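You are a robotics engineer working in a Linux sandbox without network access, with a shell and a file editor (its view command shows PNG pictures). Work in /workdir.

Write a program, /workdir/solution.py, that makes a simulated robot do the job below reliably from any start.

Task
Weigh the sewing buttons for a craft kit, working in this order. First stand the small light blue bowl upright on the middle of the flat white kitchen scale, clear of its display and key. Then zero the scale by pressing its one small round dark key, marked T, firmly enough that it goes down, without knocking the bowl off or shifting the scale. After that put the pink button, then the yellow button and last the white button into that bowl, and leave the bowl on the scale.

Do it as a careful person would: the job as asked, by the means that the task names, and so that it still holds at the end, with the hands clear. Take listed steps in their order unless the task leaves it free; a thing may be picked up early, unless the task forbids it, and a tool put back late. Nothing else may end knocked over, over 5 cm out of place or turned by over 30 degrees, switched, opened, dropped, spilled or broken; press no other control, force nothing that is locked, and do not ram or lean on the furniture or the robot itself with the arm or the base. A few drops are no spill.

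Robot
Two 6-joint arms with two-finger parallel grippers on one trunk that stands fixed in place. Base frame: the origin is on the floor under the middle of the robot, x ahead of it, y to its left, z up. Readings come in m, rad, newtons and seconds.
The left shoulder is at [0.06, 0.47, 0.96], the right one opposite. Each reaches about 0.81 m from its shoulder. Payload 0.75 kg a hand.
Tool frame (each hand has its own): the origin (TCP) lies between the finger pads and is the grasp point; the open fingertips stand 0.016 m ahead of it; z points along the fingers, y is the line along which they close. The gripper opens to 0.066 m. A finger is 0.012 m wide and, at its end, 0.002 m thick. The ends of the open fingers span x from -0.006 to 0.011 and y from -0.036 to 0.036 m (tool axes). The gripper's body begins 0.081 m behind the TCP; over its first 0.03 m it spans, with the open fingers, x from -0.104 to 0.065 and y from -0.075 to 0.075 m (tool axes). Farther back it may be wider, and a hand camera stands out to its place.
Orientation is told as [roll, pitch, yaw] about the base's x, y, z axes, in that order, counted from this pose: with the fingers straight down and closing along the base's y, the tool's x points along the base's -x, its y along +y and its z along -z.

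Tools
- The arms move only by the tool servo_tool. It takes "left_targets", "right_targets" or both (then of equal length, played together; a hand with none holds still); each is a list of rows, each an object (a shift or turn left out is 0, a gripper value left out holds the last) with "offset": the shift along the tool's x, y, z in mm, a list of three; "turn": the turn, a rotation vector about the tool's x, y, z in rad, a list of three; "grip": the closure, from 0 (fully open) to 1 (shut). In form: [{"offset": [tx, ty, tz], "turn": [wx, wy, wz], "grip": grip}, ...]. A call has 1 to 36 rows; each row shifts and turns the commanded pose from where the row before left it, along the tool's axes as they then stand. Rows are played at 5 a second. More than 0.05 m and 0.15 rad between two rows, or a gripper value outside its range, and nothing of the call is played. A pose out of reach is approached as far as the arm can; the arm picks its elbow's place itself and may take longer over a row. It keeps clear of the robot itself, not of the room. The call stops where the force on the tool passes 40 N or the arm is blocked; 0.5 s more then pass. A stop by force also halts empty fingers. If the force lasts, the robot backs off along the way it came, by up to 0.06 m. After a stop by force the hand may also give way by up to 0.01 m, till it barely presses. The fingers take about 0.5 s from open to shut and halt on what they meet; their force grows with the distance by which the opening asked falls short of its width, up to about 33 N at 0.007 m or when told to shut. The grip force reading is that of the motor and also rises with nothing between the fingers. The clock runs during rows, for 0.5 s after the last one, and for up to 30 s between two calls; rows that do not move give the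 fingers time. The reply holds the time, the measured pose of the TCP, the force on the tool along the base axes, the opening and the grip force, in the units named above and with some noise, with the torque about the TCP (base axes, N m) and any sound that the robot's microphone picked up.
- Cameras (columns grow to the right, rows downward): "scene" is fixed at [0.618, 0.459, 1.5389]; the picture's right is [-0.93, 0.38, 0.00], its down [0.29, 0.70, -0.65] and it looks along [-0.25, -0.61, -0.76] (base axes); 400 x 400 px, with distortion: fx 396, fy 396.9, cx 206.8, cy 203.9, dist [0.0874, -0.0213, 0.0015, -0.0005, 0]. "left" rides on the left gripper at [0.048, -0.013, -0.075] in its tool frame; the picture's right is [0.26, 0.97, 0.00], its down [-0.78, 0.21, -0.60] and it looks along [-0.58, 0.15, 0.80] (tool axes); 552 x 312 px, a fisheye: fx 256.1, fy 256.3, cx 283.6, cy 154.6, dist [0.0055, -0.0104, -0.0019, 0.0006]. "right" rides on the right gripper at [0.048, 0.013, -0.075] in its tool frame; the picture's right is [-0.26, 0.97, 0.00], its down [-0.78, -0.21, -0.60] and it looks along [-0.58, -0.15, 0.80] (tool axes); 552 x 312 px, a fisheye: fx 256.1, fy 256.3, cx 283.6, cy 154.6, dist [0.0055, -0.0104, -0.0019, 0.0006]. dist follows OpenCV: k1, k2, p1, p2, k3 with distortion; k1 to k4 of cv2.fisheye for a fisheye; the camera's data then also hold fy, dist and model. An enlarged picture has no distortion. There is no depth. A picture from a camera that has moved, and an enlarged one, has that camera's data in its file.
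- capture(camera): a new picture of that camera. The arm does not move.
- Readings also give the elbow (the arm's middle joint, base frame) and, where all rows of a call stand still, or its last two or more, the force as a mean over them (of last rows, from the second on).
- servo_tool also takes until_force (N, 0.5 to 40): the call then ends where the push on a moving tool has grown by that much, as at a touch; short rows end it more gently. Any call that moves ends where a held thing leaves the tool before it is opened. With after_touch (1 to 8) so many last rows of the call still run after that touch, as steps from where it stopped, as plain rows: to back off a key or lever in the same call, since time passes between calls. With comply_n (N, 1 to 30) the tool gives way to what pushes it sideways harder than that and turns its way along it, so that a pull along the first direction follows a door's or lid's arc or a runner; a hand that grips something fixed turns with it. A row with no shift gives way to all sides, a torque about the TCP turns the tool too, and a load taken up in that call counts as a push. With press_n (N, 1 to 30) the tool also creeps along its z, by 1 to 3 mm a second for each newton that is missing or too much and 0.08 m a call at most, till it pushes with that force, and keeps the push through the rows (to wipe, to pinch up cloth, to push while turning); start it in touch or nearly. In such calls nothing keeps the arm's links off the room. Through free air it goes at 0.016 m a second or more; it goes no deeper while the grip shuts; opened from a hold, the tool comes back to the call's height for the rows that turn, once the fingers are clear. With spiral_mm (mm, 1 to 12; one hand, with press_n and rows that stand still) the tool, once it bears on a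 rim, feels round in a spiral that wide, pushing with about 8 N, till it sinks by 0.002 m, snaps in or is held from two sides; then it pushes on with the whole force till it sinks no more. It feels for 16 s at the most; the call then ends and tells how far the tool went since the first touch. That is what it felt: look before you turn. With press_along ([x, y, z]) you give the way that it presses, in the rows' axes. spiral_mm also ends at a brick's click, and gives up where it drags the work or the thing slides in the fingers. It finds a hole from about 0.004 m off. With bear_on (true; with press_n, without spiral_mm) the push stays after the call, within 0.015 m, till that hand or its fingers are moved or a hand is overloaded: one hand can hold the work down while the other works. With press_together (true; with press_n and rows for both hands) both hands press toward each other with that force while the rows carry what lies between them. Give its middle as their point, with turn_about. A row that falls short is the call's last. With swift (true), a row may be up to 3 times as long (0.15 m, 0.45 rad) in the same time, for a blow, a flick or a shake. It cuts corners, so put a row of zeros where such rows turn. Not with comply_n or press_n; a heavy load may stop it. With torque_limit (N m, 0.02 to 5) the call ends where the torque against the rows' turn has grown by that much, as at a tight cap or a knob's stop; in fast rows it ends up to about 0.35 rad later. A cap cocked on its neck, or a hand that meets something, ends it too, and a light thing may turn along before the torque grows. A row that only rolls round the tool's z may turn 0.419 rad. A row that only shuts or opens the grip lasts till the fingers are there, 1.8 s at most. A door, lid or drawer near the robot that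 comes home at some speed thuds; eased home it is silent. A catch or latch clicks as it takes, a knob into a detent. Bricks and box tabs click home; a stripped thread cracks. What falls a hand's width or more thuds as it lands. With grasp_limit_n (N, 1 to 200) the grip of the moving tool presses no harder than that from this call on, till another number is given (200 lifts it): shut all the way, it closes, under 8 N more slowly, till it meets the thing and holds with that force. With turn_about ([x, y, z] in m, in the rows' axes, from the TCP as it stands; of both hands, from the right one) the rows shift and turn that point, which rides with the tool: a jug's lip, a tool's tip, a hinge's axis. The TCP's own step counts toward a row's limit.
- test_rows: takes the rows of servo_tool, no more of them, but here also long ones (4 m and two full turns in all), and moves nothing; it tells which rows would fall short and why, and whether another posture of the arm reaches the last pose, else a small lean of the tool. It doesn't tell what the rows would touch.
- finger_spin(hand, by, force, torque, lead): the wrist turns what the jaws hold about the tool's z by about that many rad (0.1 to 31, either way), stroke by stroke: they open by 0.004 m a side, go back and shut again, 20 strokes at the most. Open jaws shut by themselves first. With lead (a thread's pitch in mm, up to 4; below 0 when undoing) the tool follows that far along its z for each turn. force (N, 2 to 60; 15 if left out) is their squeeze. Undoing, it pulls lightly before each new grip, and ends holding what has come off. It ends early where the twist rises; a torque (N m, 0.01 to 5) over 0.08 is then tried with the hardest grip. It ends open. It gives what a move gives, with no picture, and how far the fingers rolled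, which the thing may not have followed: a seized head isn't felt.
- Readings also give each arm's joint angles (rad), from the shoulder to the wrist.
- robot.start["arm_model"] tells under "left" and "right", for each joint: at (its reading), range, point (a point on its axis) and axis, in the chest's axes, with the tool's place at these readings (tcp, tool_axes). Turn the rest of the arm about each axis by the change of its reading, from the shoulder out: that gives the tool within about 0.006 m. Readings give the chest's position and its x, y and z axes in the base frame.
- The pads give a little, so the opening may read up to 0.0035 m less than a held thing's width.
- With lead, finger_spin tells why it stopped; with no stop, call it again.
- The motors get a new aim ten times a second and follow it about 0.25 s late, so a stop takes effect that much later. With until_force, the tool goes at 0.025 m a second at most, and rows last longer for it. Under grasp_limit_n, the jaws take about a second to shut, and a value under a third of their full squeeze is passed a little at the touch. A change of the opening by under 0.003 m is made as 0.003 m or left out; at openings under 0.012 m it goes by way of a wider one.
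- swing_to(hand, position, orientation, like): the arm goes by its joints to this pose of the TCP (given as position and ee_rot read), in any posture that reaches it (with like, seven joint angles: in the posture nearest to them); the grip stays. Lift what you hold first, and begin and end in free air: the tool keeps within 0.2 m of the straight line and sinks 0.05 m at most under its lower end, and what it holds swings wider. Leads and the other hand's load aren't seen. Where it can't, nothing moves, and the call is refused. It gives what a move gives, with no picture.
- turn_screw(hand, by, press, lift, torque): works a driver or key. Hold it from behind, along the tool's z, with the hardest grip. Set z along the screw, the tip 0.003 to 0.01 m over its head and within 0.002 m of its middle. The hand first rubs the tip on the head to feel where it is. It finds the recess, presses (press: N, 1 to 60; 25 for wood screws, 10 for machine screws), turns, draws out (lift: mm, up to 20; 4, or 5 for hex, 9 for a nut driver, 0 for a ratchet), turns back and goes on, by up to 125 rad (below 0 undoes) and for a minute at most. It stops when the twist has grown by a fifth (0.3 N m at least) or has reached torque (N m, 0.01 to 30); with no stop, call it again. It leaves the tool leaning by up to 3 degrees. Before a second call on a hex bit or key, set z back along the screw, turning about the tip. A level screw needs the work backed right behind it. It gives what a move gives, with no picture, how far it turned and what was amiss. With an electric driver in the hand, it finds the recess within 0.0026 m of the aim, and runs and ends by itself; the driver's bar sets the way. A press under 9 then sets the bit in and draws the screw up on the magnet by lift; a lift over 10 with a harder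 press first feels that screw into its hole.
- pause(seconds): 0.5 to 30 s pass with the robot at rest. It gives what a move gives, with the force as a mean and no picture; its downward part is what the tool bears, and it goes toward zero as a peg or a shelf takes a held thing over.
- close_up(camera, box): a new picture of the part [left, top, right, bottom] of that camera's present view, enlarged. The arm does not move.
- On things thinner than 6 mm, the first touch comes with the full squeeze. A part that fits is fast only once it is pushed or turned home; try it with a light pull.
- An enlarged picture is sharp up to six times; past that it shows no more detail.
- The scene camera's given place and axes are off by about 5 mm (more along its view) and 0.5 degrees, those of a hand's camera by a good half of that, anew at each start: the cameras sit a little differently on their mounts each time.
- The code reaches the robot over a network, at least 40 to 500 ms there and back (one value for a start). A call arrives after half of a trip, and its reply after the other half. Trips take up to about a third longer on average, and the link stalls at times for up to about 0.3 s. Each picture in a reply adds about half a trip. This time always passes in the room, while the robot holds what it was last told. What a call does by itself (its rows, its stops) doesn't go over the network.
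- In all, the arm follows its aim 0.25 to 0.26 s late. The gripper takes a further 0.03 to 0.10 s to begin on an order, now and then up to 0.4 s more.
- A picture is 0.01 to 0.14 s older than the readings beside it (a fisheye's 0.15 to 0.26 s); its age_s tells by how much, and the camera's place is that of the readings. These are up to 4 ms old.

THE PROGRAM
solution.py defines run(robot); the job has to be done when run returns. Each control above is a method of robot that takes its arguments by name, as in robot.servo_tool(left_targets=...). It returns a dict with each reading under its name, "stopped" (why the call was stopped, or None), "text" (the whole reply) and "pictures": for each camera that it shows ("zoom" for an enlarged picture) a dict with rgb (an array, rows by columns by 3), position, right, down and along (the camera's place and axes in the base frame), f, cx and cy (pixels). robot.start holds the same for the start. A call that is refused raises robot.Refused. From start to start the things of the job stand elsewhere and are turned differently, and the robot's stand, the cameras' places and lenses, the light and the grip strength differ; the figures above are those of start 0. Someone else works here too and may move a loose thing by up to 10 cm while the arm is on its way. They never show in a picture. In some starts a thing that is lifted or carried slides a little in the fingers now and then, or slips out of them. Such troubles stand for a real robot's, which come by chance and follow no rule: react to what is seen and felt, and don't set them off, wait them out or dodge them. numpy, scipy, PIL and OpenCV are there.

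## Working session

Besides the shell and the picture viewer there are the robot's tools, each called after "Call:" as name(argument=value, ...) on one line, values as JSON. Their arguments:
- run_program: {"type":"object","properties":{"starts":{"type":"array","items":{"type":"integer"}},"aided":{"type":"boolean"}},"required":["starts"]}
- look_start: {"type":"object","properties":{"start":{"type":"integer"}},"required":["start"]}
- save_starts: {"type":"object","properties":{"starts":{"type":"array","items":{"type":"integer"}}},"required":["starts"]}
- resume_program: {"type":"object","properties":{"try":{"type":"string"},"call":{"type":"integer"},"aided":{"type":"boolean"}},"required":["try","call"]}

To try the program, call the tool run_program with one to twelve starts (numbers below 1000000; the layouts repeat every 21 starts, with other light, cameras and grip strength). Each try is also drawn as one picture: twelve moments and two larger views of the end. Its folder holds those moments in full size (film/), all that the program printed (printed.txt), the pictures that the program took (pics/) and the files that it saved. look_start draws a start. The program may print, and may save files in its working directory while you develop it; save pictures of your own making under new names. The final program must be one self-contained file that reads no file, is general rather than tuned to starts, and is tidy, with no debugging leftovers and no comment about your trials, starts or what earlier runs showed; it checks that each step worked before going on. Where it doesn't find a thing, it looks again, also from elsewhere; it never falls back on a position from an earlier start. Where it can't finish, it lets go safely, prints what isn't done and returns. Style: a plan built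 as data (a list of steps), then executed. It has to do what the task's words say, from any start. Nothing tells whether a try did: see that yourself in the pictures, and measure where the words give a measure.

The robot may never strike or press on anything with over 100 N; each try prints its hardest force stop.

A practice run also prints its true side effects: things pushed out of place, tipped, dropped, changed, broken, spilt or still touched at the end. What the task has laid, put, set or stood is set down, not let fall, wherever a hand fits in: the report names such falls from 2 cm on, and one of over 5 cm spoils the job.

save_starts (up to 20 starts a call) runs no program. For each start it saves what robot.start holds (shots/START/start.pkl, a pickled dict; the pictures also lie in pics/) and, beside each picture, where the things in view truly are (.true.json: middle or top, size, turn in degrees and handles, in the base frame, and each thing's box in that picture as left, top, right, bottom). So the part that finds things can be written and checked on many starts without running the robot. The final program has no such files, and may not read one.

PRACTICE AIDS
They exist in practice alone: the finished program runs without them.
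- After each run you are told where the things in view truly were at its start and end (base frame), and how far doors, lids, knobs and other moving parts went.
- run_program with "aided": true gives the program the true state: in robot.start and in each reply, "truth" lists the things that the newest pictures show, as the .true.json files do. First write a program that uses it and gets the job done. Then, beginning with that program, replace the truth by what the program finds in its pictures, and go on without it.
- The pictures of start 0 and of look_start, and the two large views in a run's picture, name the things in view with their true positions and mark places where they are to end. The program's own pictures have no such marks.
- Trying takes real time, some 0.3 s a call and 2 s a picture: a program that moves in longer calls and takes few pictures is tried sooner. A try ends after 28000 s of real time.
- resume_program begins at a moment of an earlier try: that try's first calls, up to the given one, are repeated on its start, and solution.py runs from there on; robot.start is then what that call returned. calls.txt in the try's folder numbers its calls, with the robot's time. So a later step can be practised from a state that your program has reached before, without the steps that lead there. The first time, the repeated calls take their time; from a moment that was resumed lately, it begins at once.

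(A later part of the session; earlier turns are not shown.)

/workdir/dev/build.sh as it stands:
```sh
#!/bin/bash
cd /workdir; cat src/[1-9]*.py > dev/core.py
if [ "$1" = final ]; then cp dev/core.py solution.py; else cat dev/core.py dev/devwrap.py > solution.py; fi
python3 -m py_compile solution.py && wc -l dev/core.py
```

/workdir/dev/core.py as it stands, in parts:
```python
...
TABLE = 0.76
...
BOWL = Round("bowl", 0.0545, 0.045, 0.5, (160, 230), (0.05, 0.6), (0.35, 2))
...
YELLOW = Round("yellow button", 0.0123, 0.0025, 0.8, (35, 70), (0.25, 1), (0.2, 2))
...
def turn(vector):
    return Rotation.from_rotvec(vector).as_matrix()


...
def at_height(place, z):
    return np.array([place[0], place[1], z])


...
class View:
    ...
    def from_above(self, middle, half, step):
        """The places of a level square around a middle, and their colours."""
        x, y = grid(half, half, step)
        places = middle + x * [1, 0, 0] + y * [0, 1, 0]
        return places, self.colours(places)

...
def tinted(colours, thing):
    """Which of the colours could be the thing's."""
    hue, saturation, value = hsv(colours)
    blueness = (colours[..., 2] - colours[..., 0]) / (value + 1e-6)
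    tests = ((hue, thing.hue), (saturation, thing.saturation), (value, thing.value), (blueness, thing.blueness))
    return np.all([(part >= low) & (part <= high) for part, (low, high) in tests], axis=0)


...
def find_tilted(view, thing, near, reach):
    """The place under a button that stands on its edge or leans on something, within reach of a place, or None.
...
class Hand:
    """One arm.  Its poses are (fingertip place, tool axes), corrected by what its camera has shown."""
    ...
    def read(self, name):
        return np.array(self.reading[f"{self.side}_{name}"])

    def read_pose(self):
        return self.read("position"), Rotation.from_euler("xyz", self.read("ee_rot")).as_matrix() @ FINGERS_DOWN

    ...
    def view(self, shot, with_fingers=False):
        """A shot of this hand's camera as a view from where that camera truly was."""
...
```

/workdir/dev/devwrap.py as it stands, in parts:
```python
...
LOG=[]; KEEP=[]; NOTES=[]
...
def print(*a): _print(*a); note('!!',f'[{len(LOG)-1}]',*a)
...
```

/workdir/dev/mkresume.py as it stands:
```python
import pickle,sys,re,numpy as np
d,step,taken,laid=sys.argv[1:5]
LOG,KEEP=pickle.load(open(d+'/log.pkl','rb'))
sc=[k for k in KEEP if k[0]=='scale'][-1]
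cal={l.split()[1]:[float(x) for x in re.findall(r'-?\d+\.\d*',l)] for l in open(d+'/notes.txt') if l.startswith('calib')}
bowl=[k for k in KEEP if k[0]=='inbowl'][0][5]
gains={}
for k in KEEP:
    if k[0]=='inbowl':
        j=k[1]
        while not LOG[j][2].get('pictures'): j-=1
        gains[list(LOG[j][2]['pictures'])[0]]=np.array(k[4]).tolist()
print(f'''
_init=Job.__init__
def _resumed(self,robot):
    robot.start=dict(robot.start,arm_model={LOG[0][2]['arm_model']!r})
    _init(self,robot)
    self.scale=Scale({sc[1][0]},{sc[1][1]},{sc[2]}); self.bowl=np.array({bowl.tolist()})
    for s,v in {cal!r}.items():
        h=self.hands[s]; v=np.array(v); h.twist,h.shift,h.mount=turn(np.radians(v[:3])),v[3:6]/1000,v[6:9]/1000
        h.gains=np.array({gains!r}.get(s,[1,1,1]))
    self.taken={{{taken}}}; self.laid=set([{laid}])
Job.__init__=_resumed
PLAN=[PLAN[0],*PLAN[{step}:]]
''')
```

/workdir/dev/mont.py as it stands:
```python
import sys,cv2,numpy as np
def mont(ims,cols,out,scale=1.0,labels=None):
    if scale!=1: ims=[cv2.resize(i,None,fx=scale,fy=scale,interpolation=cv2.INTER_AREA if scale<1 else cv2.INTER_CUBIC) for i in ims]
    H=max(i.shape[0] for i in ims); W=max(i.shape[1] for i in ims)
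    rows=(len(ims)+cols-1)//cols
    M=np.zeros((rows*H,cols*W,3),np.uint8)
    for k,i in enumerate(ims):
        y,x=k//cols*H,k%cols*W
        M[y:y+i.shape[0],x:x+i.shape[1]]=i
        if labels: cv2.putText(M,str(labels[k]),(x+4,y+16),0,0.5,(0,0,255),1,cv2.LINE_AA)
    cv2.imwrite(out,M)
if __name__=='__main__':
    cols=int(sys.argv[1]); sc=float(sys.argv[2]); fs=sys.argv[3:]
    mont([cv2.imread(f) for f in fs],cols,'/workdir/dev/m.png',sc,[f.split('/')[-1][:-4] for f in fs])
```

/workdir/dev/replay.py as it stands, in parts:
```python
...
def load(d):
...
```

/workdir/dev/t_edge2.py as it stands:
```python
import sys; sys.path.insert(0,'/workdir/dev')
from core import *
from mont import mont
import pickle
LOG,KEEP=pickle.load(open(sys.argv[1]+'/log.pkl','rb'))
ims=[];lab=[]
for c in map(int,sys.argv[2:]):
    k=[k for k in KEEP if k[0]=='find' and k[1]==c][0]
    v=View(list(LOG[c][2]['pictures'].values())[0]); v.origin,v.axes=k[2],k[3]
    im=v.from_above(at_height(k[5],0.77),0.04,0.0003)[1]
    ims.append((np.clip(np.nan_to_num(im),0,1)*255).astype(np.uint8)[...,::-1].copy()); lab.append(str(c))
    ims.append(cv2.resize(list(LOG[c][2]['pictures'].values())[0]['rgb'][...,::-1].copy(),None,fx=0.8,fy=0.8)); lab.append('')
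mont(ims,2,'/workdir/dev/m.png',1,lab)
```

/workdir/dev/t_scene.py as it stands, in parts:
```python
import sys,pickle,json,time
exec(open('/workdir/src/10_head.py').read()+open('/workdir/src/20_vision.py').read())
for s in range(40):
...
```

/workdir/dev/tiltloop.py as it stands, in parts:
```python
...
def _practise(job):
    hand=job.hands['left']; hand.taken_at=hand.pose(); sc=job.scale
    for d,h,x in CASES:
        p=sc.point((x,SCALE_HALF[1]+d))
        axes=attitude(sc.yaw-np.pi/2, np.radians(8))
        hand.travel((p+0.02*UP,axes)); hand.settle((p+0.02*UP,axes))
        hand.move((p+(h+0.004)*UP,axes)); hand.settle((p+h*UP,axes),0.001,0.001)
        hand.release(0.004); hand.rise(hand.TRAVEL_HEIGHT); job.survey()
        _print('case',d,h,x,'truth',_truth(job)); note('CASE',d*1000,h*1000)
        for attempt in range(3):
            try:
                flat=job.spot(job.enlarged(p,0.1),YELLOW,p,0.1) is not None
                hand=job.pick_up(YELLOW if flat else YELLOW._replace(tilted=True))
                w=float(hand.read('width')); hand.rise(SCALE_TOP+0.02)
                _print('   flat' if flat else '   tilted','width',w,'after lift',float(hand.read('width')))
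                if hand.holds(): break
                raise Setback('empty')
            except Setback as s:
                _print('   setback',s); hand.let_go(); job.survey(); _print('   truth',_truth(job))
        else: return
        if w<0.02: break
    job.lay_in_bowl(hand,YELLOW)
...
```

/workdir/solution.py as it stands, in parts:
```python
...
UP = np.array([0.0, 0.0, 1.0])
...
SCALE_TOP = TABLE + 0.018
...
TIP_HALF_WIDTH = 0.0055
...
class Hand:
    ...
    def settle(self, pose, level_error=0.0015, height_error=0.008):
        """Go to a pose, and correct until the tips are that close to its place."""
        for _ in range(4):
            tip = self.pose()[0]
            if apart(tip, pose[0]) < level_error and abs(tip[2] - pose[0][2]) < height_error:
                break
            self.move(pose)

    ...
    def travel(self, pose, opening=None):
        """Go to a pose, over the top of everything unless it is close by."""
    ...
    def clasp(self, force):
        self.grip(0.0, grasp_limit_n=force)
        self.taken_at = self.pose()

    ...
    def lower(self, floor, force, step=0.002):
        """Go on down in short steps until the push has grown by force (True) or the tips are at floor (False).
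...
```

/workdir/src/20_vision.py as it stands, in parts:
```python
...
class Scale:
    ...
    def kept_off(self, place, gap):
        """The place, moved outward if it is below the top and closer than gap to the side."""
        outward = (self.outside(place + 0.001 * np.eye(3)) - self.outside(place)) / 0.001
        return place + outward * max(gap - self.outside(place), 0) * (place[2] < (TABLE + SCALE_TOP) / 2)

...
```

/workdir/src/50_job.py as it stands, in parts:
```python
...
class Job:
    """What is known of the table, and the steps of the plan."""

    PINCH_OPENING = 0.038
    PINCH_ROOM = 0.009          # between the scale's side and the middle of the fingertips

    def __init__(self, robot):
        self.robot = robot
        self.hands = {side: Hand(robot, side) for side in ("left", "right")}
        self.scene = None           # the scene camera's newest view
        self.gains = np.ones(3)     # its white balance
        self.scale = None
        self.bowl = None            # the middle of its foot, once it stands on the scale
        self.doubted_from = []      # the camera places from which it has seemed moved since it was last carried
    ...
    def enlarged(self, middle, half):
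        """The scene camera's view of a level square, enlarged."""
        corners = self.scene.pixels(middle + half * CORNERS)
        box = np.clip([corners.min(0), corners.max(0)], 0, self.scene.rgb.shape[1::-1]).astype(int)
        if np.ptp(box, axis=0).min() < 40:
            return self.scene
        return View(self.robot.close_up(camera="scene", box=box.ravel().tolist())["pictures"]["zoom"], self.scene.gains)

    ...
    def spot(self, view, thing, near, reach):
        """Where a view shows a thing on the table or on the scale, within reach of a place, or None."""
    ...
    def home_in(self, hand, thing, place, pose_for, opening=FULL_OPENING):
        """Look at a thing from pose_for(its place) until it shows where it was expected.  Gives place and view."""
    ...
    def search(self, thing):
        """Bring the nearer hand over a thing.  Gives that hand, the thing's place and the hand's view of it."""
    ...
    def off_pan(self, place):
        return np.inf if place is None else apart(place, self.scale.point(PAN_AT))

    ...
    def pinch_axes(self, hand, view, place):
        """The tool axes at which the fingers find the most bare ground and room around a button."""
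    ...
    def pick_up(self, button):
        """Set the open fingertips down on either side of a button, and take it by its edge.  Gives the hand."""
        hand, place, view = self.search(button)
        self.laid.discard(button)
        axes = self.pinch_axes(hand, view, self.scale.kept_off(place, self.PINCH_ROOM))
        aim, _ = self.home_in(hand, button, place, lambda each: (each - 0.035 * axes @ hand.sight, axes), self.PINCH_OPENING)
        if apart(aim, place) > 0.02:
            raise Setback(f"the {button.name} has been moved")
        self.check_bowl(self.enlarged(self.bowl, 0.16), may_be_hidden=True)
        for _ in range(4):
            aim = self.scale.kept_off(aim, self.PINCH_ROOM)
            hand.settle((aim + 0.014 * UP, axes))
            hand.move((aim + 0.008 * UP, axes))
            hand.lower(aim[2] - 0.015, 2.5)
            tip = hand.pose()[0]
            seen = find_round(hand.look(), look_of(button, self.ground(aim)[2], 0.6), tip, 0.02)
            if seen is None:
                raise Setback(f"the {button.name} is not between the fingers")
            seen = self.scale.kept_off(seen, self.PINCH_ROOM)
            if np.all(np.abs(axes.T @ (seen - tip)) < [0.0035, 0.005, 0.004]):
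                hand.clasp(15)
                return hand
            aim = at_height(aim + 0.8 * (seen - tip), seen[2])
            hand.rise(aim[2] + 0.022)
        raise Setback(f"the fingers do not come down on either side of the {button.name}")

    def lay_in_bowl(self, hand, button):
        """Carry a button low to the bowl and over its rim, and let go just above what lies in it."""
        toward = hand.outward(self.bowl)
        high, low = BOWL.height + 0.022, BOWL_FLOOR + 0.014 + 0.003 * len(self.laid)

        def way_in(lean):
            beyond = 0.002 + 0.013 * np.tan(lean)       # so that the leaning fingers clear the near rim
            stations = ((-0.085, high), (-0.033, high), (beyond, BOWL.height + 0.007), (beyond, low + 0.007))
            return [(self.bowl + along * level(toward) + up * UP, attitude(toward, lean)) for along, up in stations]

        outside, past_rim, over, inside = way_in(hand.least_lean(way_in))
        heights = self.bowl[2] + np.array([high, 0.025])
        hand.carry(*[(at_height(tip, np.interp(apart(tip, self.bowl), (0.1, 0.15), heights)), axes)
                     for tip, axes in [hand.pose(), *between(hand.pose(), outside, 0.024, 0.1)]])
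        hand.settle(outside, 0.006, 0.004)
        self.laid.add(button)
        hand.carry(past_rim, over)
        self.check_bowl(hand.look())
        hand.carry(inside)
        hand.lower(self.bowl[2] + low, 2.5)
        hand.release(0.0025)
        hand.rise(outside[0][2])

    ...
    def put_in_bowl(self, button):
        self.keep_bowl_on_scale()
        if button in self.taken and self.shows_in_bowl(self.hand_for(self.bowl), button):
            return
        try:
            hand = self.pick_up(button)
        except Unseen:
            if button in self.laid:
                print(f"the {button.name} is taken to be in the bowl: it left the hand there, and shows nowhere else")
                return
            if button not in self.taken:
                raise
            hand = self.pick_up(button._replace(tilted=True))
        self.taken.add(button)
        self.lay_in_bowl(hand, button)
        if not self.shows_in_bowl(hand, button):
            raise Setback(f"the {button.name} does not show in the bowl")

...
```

Call:
resume_program(try="020_start47", call=118, aided=true)

```text
start 47: the program ran to its end; ended at 257 s after 47 calls; force stops 0; side effects: none; picture: runs/026_start47/film.png
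truly, at the start (base frame, m): small bowl middle [0.672, -0.228, 0.783], turned -96.0 degrees; kitchen scale pan top [0.529, 0.034, 0.778], turned -45.0 degrees; kitchen scale tare button middle [0.494, -0.078, 0.779], slid to -0.0 (shut 0.0, open 0.002); button middle [0.456, 0.23, 0.762], turned -123.0 degrees; button middle [0.374, 0.134, 0.762], turned -92.0 degrees; button middle [0.315, 0.088, 0.762], turned -40.0 degrees; kitchen scale middle [0.516, 0.021, 0.769], turned -45.0 degrees
truly, at the end (base frame, m): small bowl middle [0.538, 0.033, 0.801], turned -72.0 degrees; kitchen scale pan top [0.529, 0.034, 0.778], turned -45.0 degrees; kitchen scale tare button middle [0.494, -0.078, 0.779], slid to -0.0 (shut 0.0, open 0.002); button middle [0.546, 0.034, 0.787], turned -139.0 degrees; button middle [0.425, 0.061, 0.773], turned -135.0 degrees; button middle [0.315, 0.088, 0.762], turned -40.0 degrees; light green florist tape middle [0.53, 0.318, 0.766], turned -45.0 degrees; gift note middle [0.622, 0.41, 0.761], its own corners [[0.61, 0.359, 0.76], [0.674, 0.422, 0.76], [0.635, 0.461, 0.76], [0.571, 0.398, 0.76]], 100% lying open; florist wire middle [0.612, 0.322, 0.761]; florist wire middle [0.626, 0.307, 0.761]; florist wire middle [0.641, 0.292, 0.761]
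truly, parts that move: kitchen scale tare button slides from 0 (shut) to 2 (open) mm: -0 at the start, -0 to -0 on the way, -0 at the end
case 0.003 0.003 -0.04 truth [([425.0, 61.0, 773.0], 90)]
   setback the yellow button is not where it was
   truth [([425.0, 61.0, 773.0], 90)]
   setback the yellow button is not where it was
   truth [([425.0, 61.0, 773.0], 90)]
   setback the yellow button is not where it was
   truth [([425.0, 61.0, 773.0], 90)]
done
```

```bash
cd /workdir && sed -n '/CASE/,$p' runs/026_start47/notes.txt | cut -c1-170 | head -12; python3 dev/t_edge2.py runs/026_start47 19 21
```

```text
CASE 3.0 3.0
  [15] find yellow button near [439.  57. 778.] 100.0 -> None
  [15] find yellow button near [439.  57. 760.] 100.0 -> None
  [15] find yellow button near [520.   0. 760.] 420.0 -> [-81.   77.8   0. ]
  [16] mv l [404.   96.8 868. ] err [2.9 3.  2.5] [1.1 0.3 0. ] F -2.0 w 65.6
  [17] find yellow button near [439.   77.8 760. ] 130.0 -> [  1.5 -17.    0. ]
  [18] mv l [405.9  80.5 868. ] err [0.8 0.6 0.6] [ 0.3  0.3 -0.1] F -1.8 w 65.6
  [19] find yellow button near [440.6  60.8 760. ] 130.0 -> [0.3 0.6 0. ]
  [20] mv l [423.   74.4 787.3] err [ 2.  -1.4  1.4] [-0.2 -0.3  0.1] F 5.4 w 37.7
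  [21] find yellow button near [440.8  61.4 760. ] 130.0 -> None
  [21] find yellow button near [440.8  61.4 778. ] 130.0 -> None
  [22] mv l [425.  73. 868.] err [-0.   0.6 -1.1] [0.2 0.1 0. ] F -9.4 w 37.7
```

View /workdir/dev/m.png

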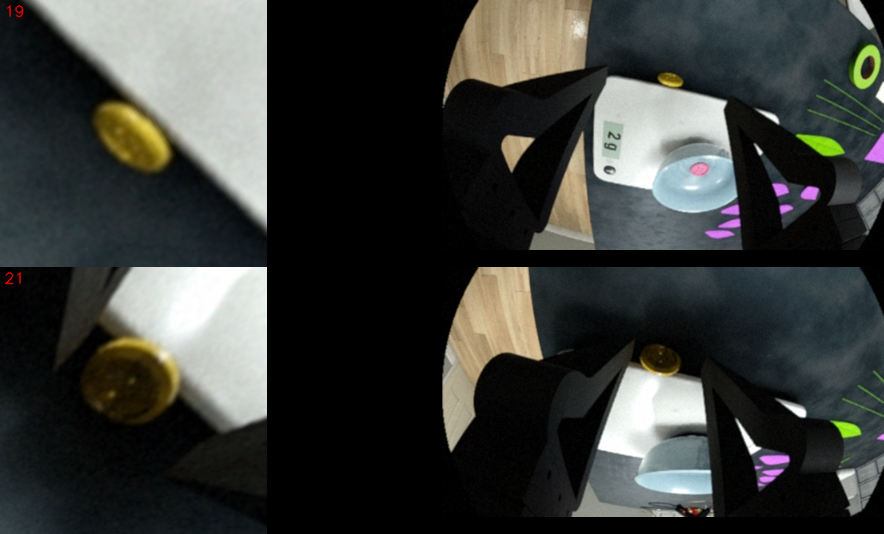

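```bash
cd /workdir && cat > dev/t_edge3.py <<'E'
import sys; sys.path.insert(0,'/workdir/dev')
from core import *
from mont import mont
import pickle
ims=[];lab=[]
for d,c in [a.split(':') for a in sys.argv[1:]]:
    c=int(c); LOG,KEEP=pickle.load(open(f'runs/{d}_start47/log.pkl','rb'))
    k=[k for k in KEEP if k[0]=='find' and k[1]==c][0]
    class F: start=dict(LOG[0][2],arm_model=pickle.load(open('runs/020_start47/log.pkl','rb'))[0][0][2]['arm_model'])
    h=Hand(F,'left'); h.twist,h.shift,h.mount=turn(np.radians([3.1,1.2,-3.4])),np.array([13.6,6.2,3.3])/1000,np.array([1.1,.7,-1.6])/1000
    h.reading=LOG[c-1][2]; v=h.view((LOG[c][2]['pictures']['left'],h.read_pose(),float(h.read('width'))))
    im=v.from_above(at_height(k[5],0.77),0.03,0.001)[1]
    for x in (np.clip(np.nan_to_num(im,nan=0.5)*1.5,0,1), np.dstack([tinted(im,YELLOW),tinted(im,YELLOW._replace(value=(0.1,2))),np.isnan(im[...,0])])):
        ims.append(cv2.resize((x*255).astype(np.uint8)[...,::-1].copy(),None,fx=4,fy=4,interpolation=0)); lab.append(str(c))
    print(d,c,find_tilted(v,YELLOW,at_height(k[5],TABLE),0.05))
mont(ims,4,'/workdir/dev/m.png',1,lab)
E
python3 dev/t_edge3.py 026:21 025:25
```

```text
026 21 None
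025 25 None
```

View /workdir/dev/m.png

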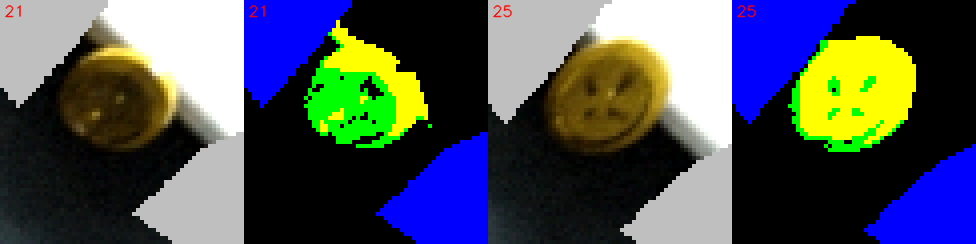

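```bash
cd /workdir && python3 - <<'E'
def sub(p,old,new):
    s=open(p).read(); assert s.count(old)==1,(p,old,s.count(old)); open(p,'w').write(s.replace(old,new))
p='src/50_job.py'
sub(p,'''    PINCH_ROOM = 0.009          # between the scale's side and the middle of the fingertips
''','')
sub(p,'self.pinch_axes(hand, view, self.scale.kept_off(place, self.PINCH_ROOM))','self.pinch_axes(hand, view, place)')
sub(p,'''            aim = self.scale.kept_off(aim, self.PINCH_ROOM)
''','')
sub(p,'''            seen = self.scale.kept_off(seen, self.PINCH_ROOM)
''','')
sub(p,'''    def lay_in_bowl(self, hand, button):
''','''    def pick_up_tilted(self, button):
        """Take a button that has not come to lie flat.  The hand shades it, so the aim is taken from above."""
        hand, place, view = self.search(button._replace(tilted=True))
        place = self.scale.kept_off(place, TIP_HALF_WIDTH + 0.003)
        above = place + (2 * button.radius + 0.005) * UP, self.pinch_axes(hand, view, place)
        hand.travel(above, self.PINCH_OPENING)
        hand.settle(above)
        hand.lower(place[2] - 0.015, 2.5)
        hand.clasp(15)
        return hand

    def lay_in_bowl(self, hand, button):
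''')
sub(p,'hand = self.pick_up(button._replace(tilted=True))','hand = self.pick_up_tilted(button)')
p='src/20_vision.py'
sub(p,'''        """The place, moved outward if it is below the top and closer than gap to the side."""''','''        """The place, moved outward if it is closer than gap to the outline."""''')
sub(p,''' * (place[2] < (TABLE + SCALE_TOP) / 2)''','')
sub('dev/tiltloop.py',"job.pick_up(YELLOW if flat else YELLOW._replace(tilted=True))","job.pick_up(YELLOW) if flat else job.pick_up_tilted(YELLOW)")
E
dev/build.sh; (python3 dev/mkresume.py runs/020_start47 6 PINK,YELLOW PINK; echo "CASES=[(0.003,0.003,-0.04),(0.006,0.003,-0.02),(0.001,0.02,-0.03),(0.004,0.035,-0.05),(0.008,0.03,0.0),(0.002,0.005,0.02)]"; cat dev/tiltloop.py) >> solution.py; python3 -m py_compile solution.py
```

```text
1093 dev/core.py
```

Call:
resume_program(try="020_start47", call=118, aided=true)

```text
start 47: the program ran to its end; ended at 521 s after 238 calls; force stops 0; side effects: none; picture: runs/027_start47/film.png
truly, at the start (base frame, m): small bowl middle [0.672, -0.228, 0.783], turned -96.0 degrees; kitchen scale pan top [0.529, 0.034, 0.778], turned -45.0 degrees; kitchen scale tare button middle [0.494, -0.078, 0.779], slid to -0.0 (shut 0.0, open 0.002); button middle [0.456, 0.23, 0.762], turned -123.0 degrees; button middle [0.374, 0.134, 0.762], turned -92.0 degrees; button middle [0.315, 0.088, 0.762], turned -40.0 degrees; kitchen scale middle [0.516, 0.021, 0.769], turned -45.0 degrees
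truly, at the end (base frame, m): small bowl middle [0.538, 0.033, 0.801], turned -72.0 degrees; kitchen scale pan top [0.529, 0.034, 0.778], turned -45.0 degrees; kitchen scale tare button middle [0.495, -0.079, 0.779], slid to -0.0 (shut 0.0, open 0.002); button middle [0.548, 0.032, 0.787], turned -139.0 degrees; button middle [0.546, 0.032, 0.801], turned -144.0 degrees; button middle [0.315, 0.088, 0.762], turned -40.0 degrees; light green florist tape middle [0.53, 0.318, 0.766], turned -45.0 degrees; gift note middle [0.622, 0.41, 0.761], its own corners [[0.61, 0.359, 0.76], [0.674, 0.422, 0.76], [0.635, 0.461, 0.76], [0.571, 0.398, 0.76]], 100% lying open; florist wire middle [0.612, 0.322, 0.761]; florist wire middle [0.626, 0.307, 0.761]; florist wire middle [0.641, 0.292, 0.761]
truly, parts that move: kitchen scale tare button slides from 0 (shut) to 2 (open) mm: -0 at the start, -0 to -0 on the way, -0 at the end
case 0.003 0.003 -0.04 truth [([427.0, 58.0, 772.0], 73)]
   setback the left arm was stopped: stopped in row 4 (left hand): the held thing left the tool; the commanded pose is now the measured one
   truth [([427.0, 58.0, 772.0], 72)]
   tilted width 0.0236 after lift 0.0236
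case 0.006 0.003 -0.02 truth [([433.0, 80.0, 762.0], 0)]
   tilted width 0.0238 after lift 0.0236
case 0.001 0.02 -0.03 truth [([440.0, 59.0, 780.0], 0)]
   flat width 0.0236 after lift 0.0236
case 0.004 0.035 -0.05 truth [([407.0, 58.0, 762.0], 180)]
   tilted width 0.0238 after lift 0.0236
case 0.008 0.03 0.0 truth [([458.0, 78.0, 780.0], 180)]
   flat width 0.0238 after lift 0.0236
case 0.002 0.005 0.02 truth [([463.0, 101.0, 773.0], 90)]
   tilted width 0.0238 after lift 0.0236
done
```

```bash
cd /workdir && dev/build.sh final && python3 - <<'E'
import ast,re,collections
src=open('solution.py').read(); t=ast.parse(src)
words=collections.Counter(re.findall(r'[A-Za-z_]\w*',src))
for n in ast.walk(t):
    if isinstance(n,(ast.FunctionDef,ast.ClassDef)) and words[n.name]<2: print('unused def',n.name)
    if isinstance(n,ast.Name) and isinstance(n.ctx,ast.Store) and words[n.id]<2: print('unused name',n.id)
    if isinstance(n,ast.Attribute) and isinstance(n.ctx,ast.Store) and words[n.attr]<2: print('unused attr',n.attr)
    if isinstance(n,ast.alias) and words[(n.asname or n.name)]<2: print('unused import',n.name)
    if isinstance(n,ast.FunctionDef):
        used={m.id for m in ast.walk(n) if isinstance(m,ast.Name) and isinstance(m.ctx,ast.Load)}
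        for a in n.args.args:
            if a.arg not in used and a.arg!='self': print('unused arg',n.name,a.arg)
        for m in ast.walk(n):
            if isinstance(m,ast.Name) and isinstance(m.ctx,ast.Store) and m.id not in used and m.id!='_': print('unused local',n.name,m.id)
for i,l in enumerate(src.split('\n'),1):
    if len(l)>120: print(i,len(l),l.strip()[:150])
print(re.findall(r'.*(?:truth|open\(|pickle|trial|debug|start \d).*',src))
E
sed -n '/def put_in_bowl/,/^PLAN/p' solution.py
```

```text
1093 dev/core.py
unused def run
889 121 if self.off_pan(self.spot(self.enlarged(pan, 0.15), BOWL, pan, 0.05)) > 0.025 or self.off_pan(self.bowl) > 0.025:
976 125 aim, _ = self.home_in(hand, button, place, lambda each: (each - 0.035 * axes @ hand.sight, axes), self.PINCH_OPENING)
[]
    def put_in_bowl(self, button):
        self.keep_bowl_on_scale()
        if button in self.taken and self.shows_in_bowl(self.hand_for(self.bowl), button):
            return
        try:
            hand = self.pick_up(button)
        except Unseen:
            if button in self.laid:
                print(f"the {button.name} is taken to be in the bowl: it left the hand there, and shows nowhere else")
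                return
            if button not in self.taken:
                raise
            hand = self.pick_up_tilted(button)
        self.taken.add(button)
        self.lay_in_bowl(hand, button)
        if not self.shows_in_bowl(hand, button):
            raise Setback(f"the {button.name} does not show in the bowl")

    def check_result(self):
        self.keep_bowl_on_scale()


# Each step: what it is for, its action and that action's arguments.
PLAN = [
```

```bash
cd /workdir && python3 - <<'E'
def sub(p,old,new):
    s=open(p).read(); assert s.count(old)==1,(p,old,s.count(old)); open(p,'w').write(s.replace(old,new))
p='src/50_job.py'
sub(p,'''        if self.off_pan(self.spot(self.enlarged(pan, 0.15), BOWL, pan, 0.05)) > 0.025 or self.off_pan(self.bowl) > 0.025:
''','''        seen = self.spot(self.enlarged(pan, 0.15), BOWL, pan, 0.05)
        if max(self.off_pan(seen), self.off_pan(self.bowl)) > 0.025:
''')
sub(p,'''        aim, _ = self.home_in(hand, button, place, lambda each: (each - 0.035 * axes @ hand.sight, axes), self.PINCH_OPENING)
''','''        back = 0.035 * axes @ hand.sight
        aim, _ = self.home_in(hand, button, place, lambda each: (each - back, axes), self.PINCH_OPENING)
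''')
sub(p,'''        place = self.scale.kept_off(place, TIP_HALF_WIDTH + 0.003)
''','''        if place[2] < SCALE_TOP:
            place = self.scale.kept_off(place, TIP_HALF_WIDTH + 0.003)
''')
E
dev/build.sh
```

```text
1096 dev/core.py
```

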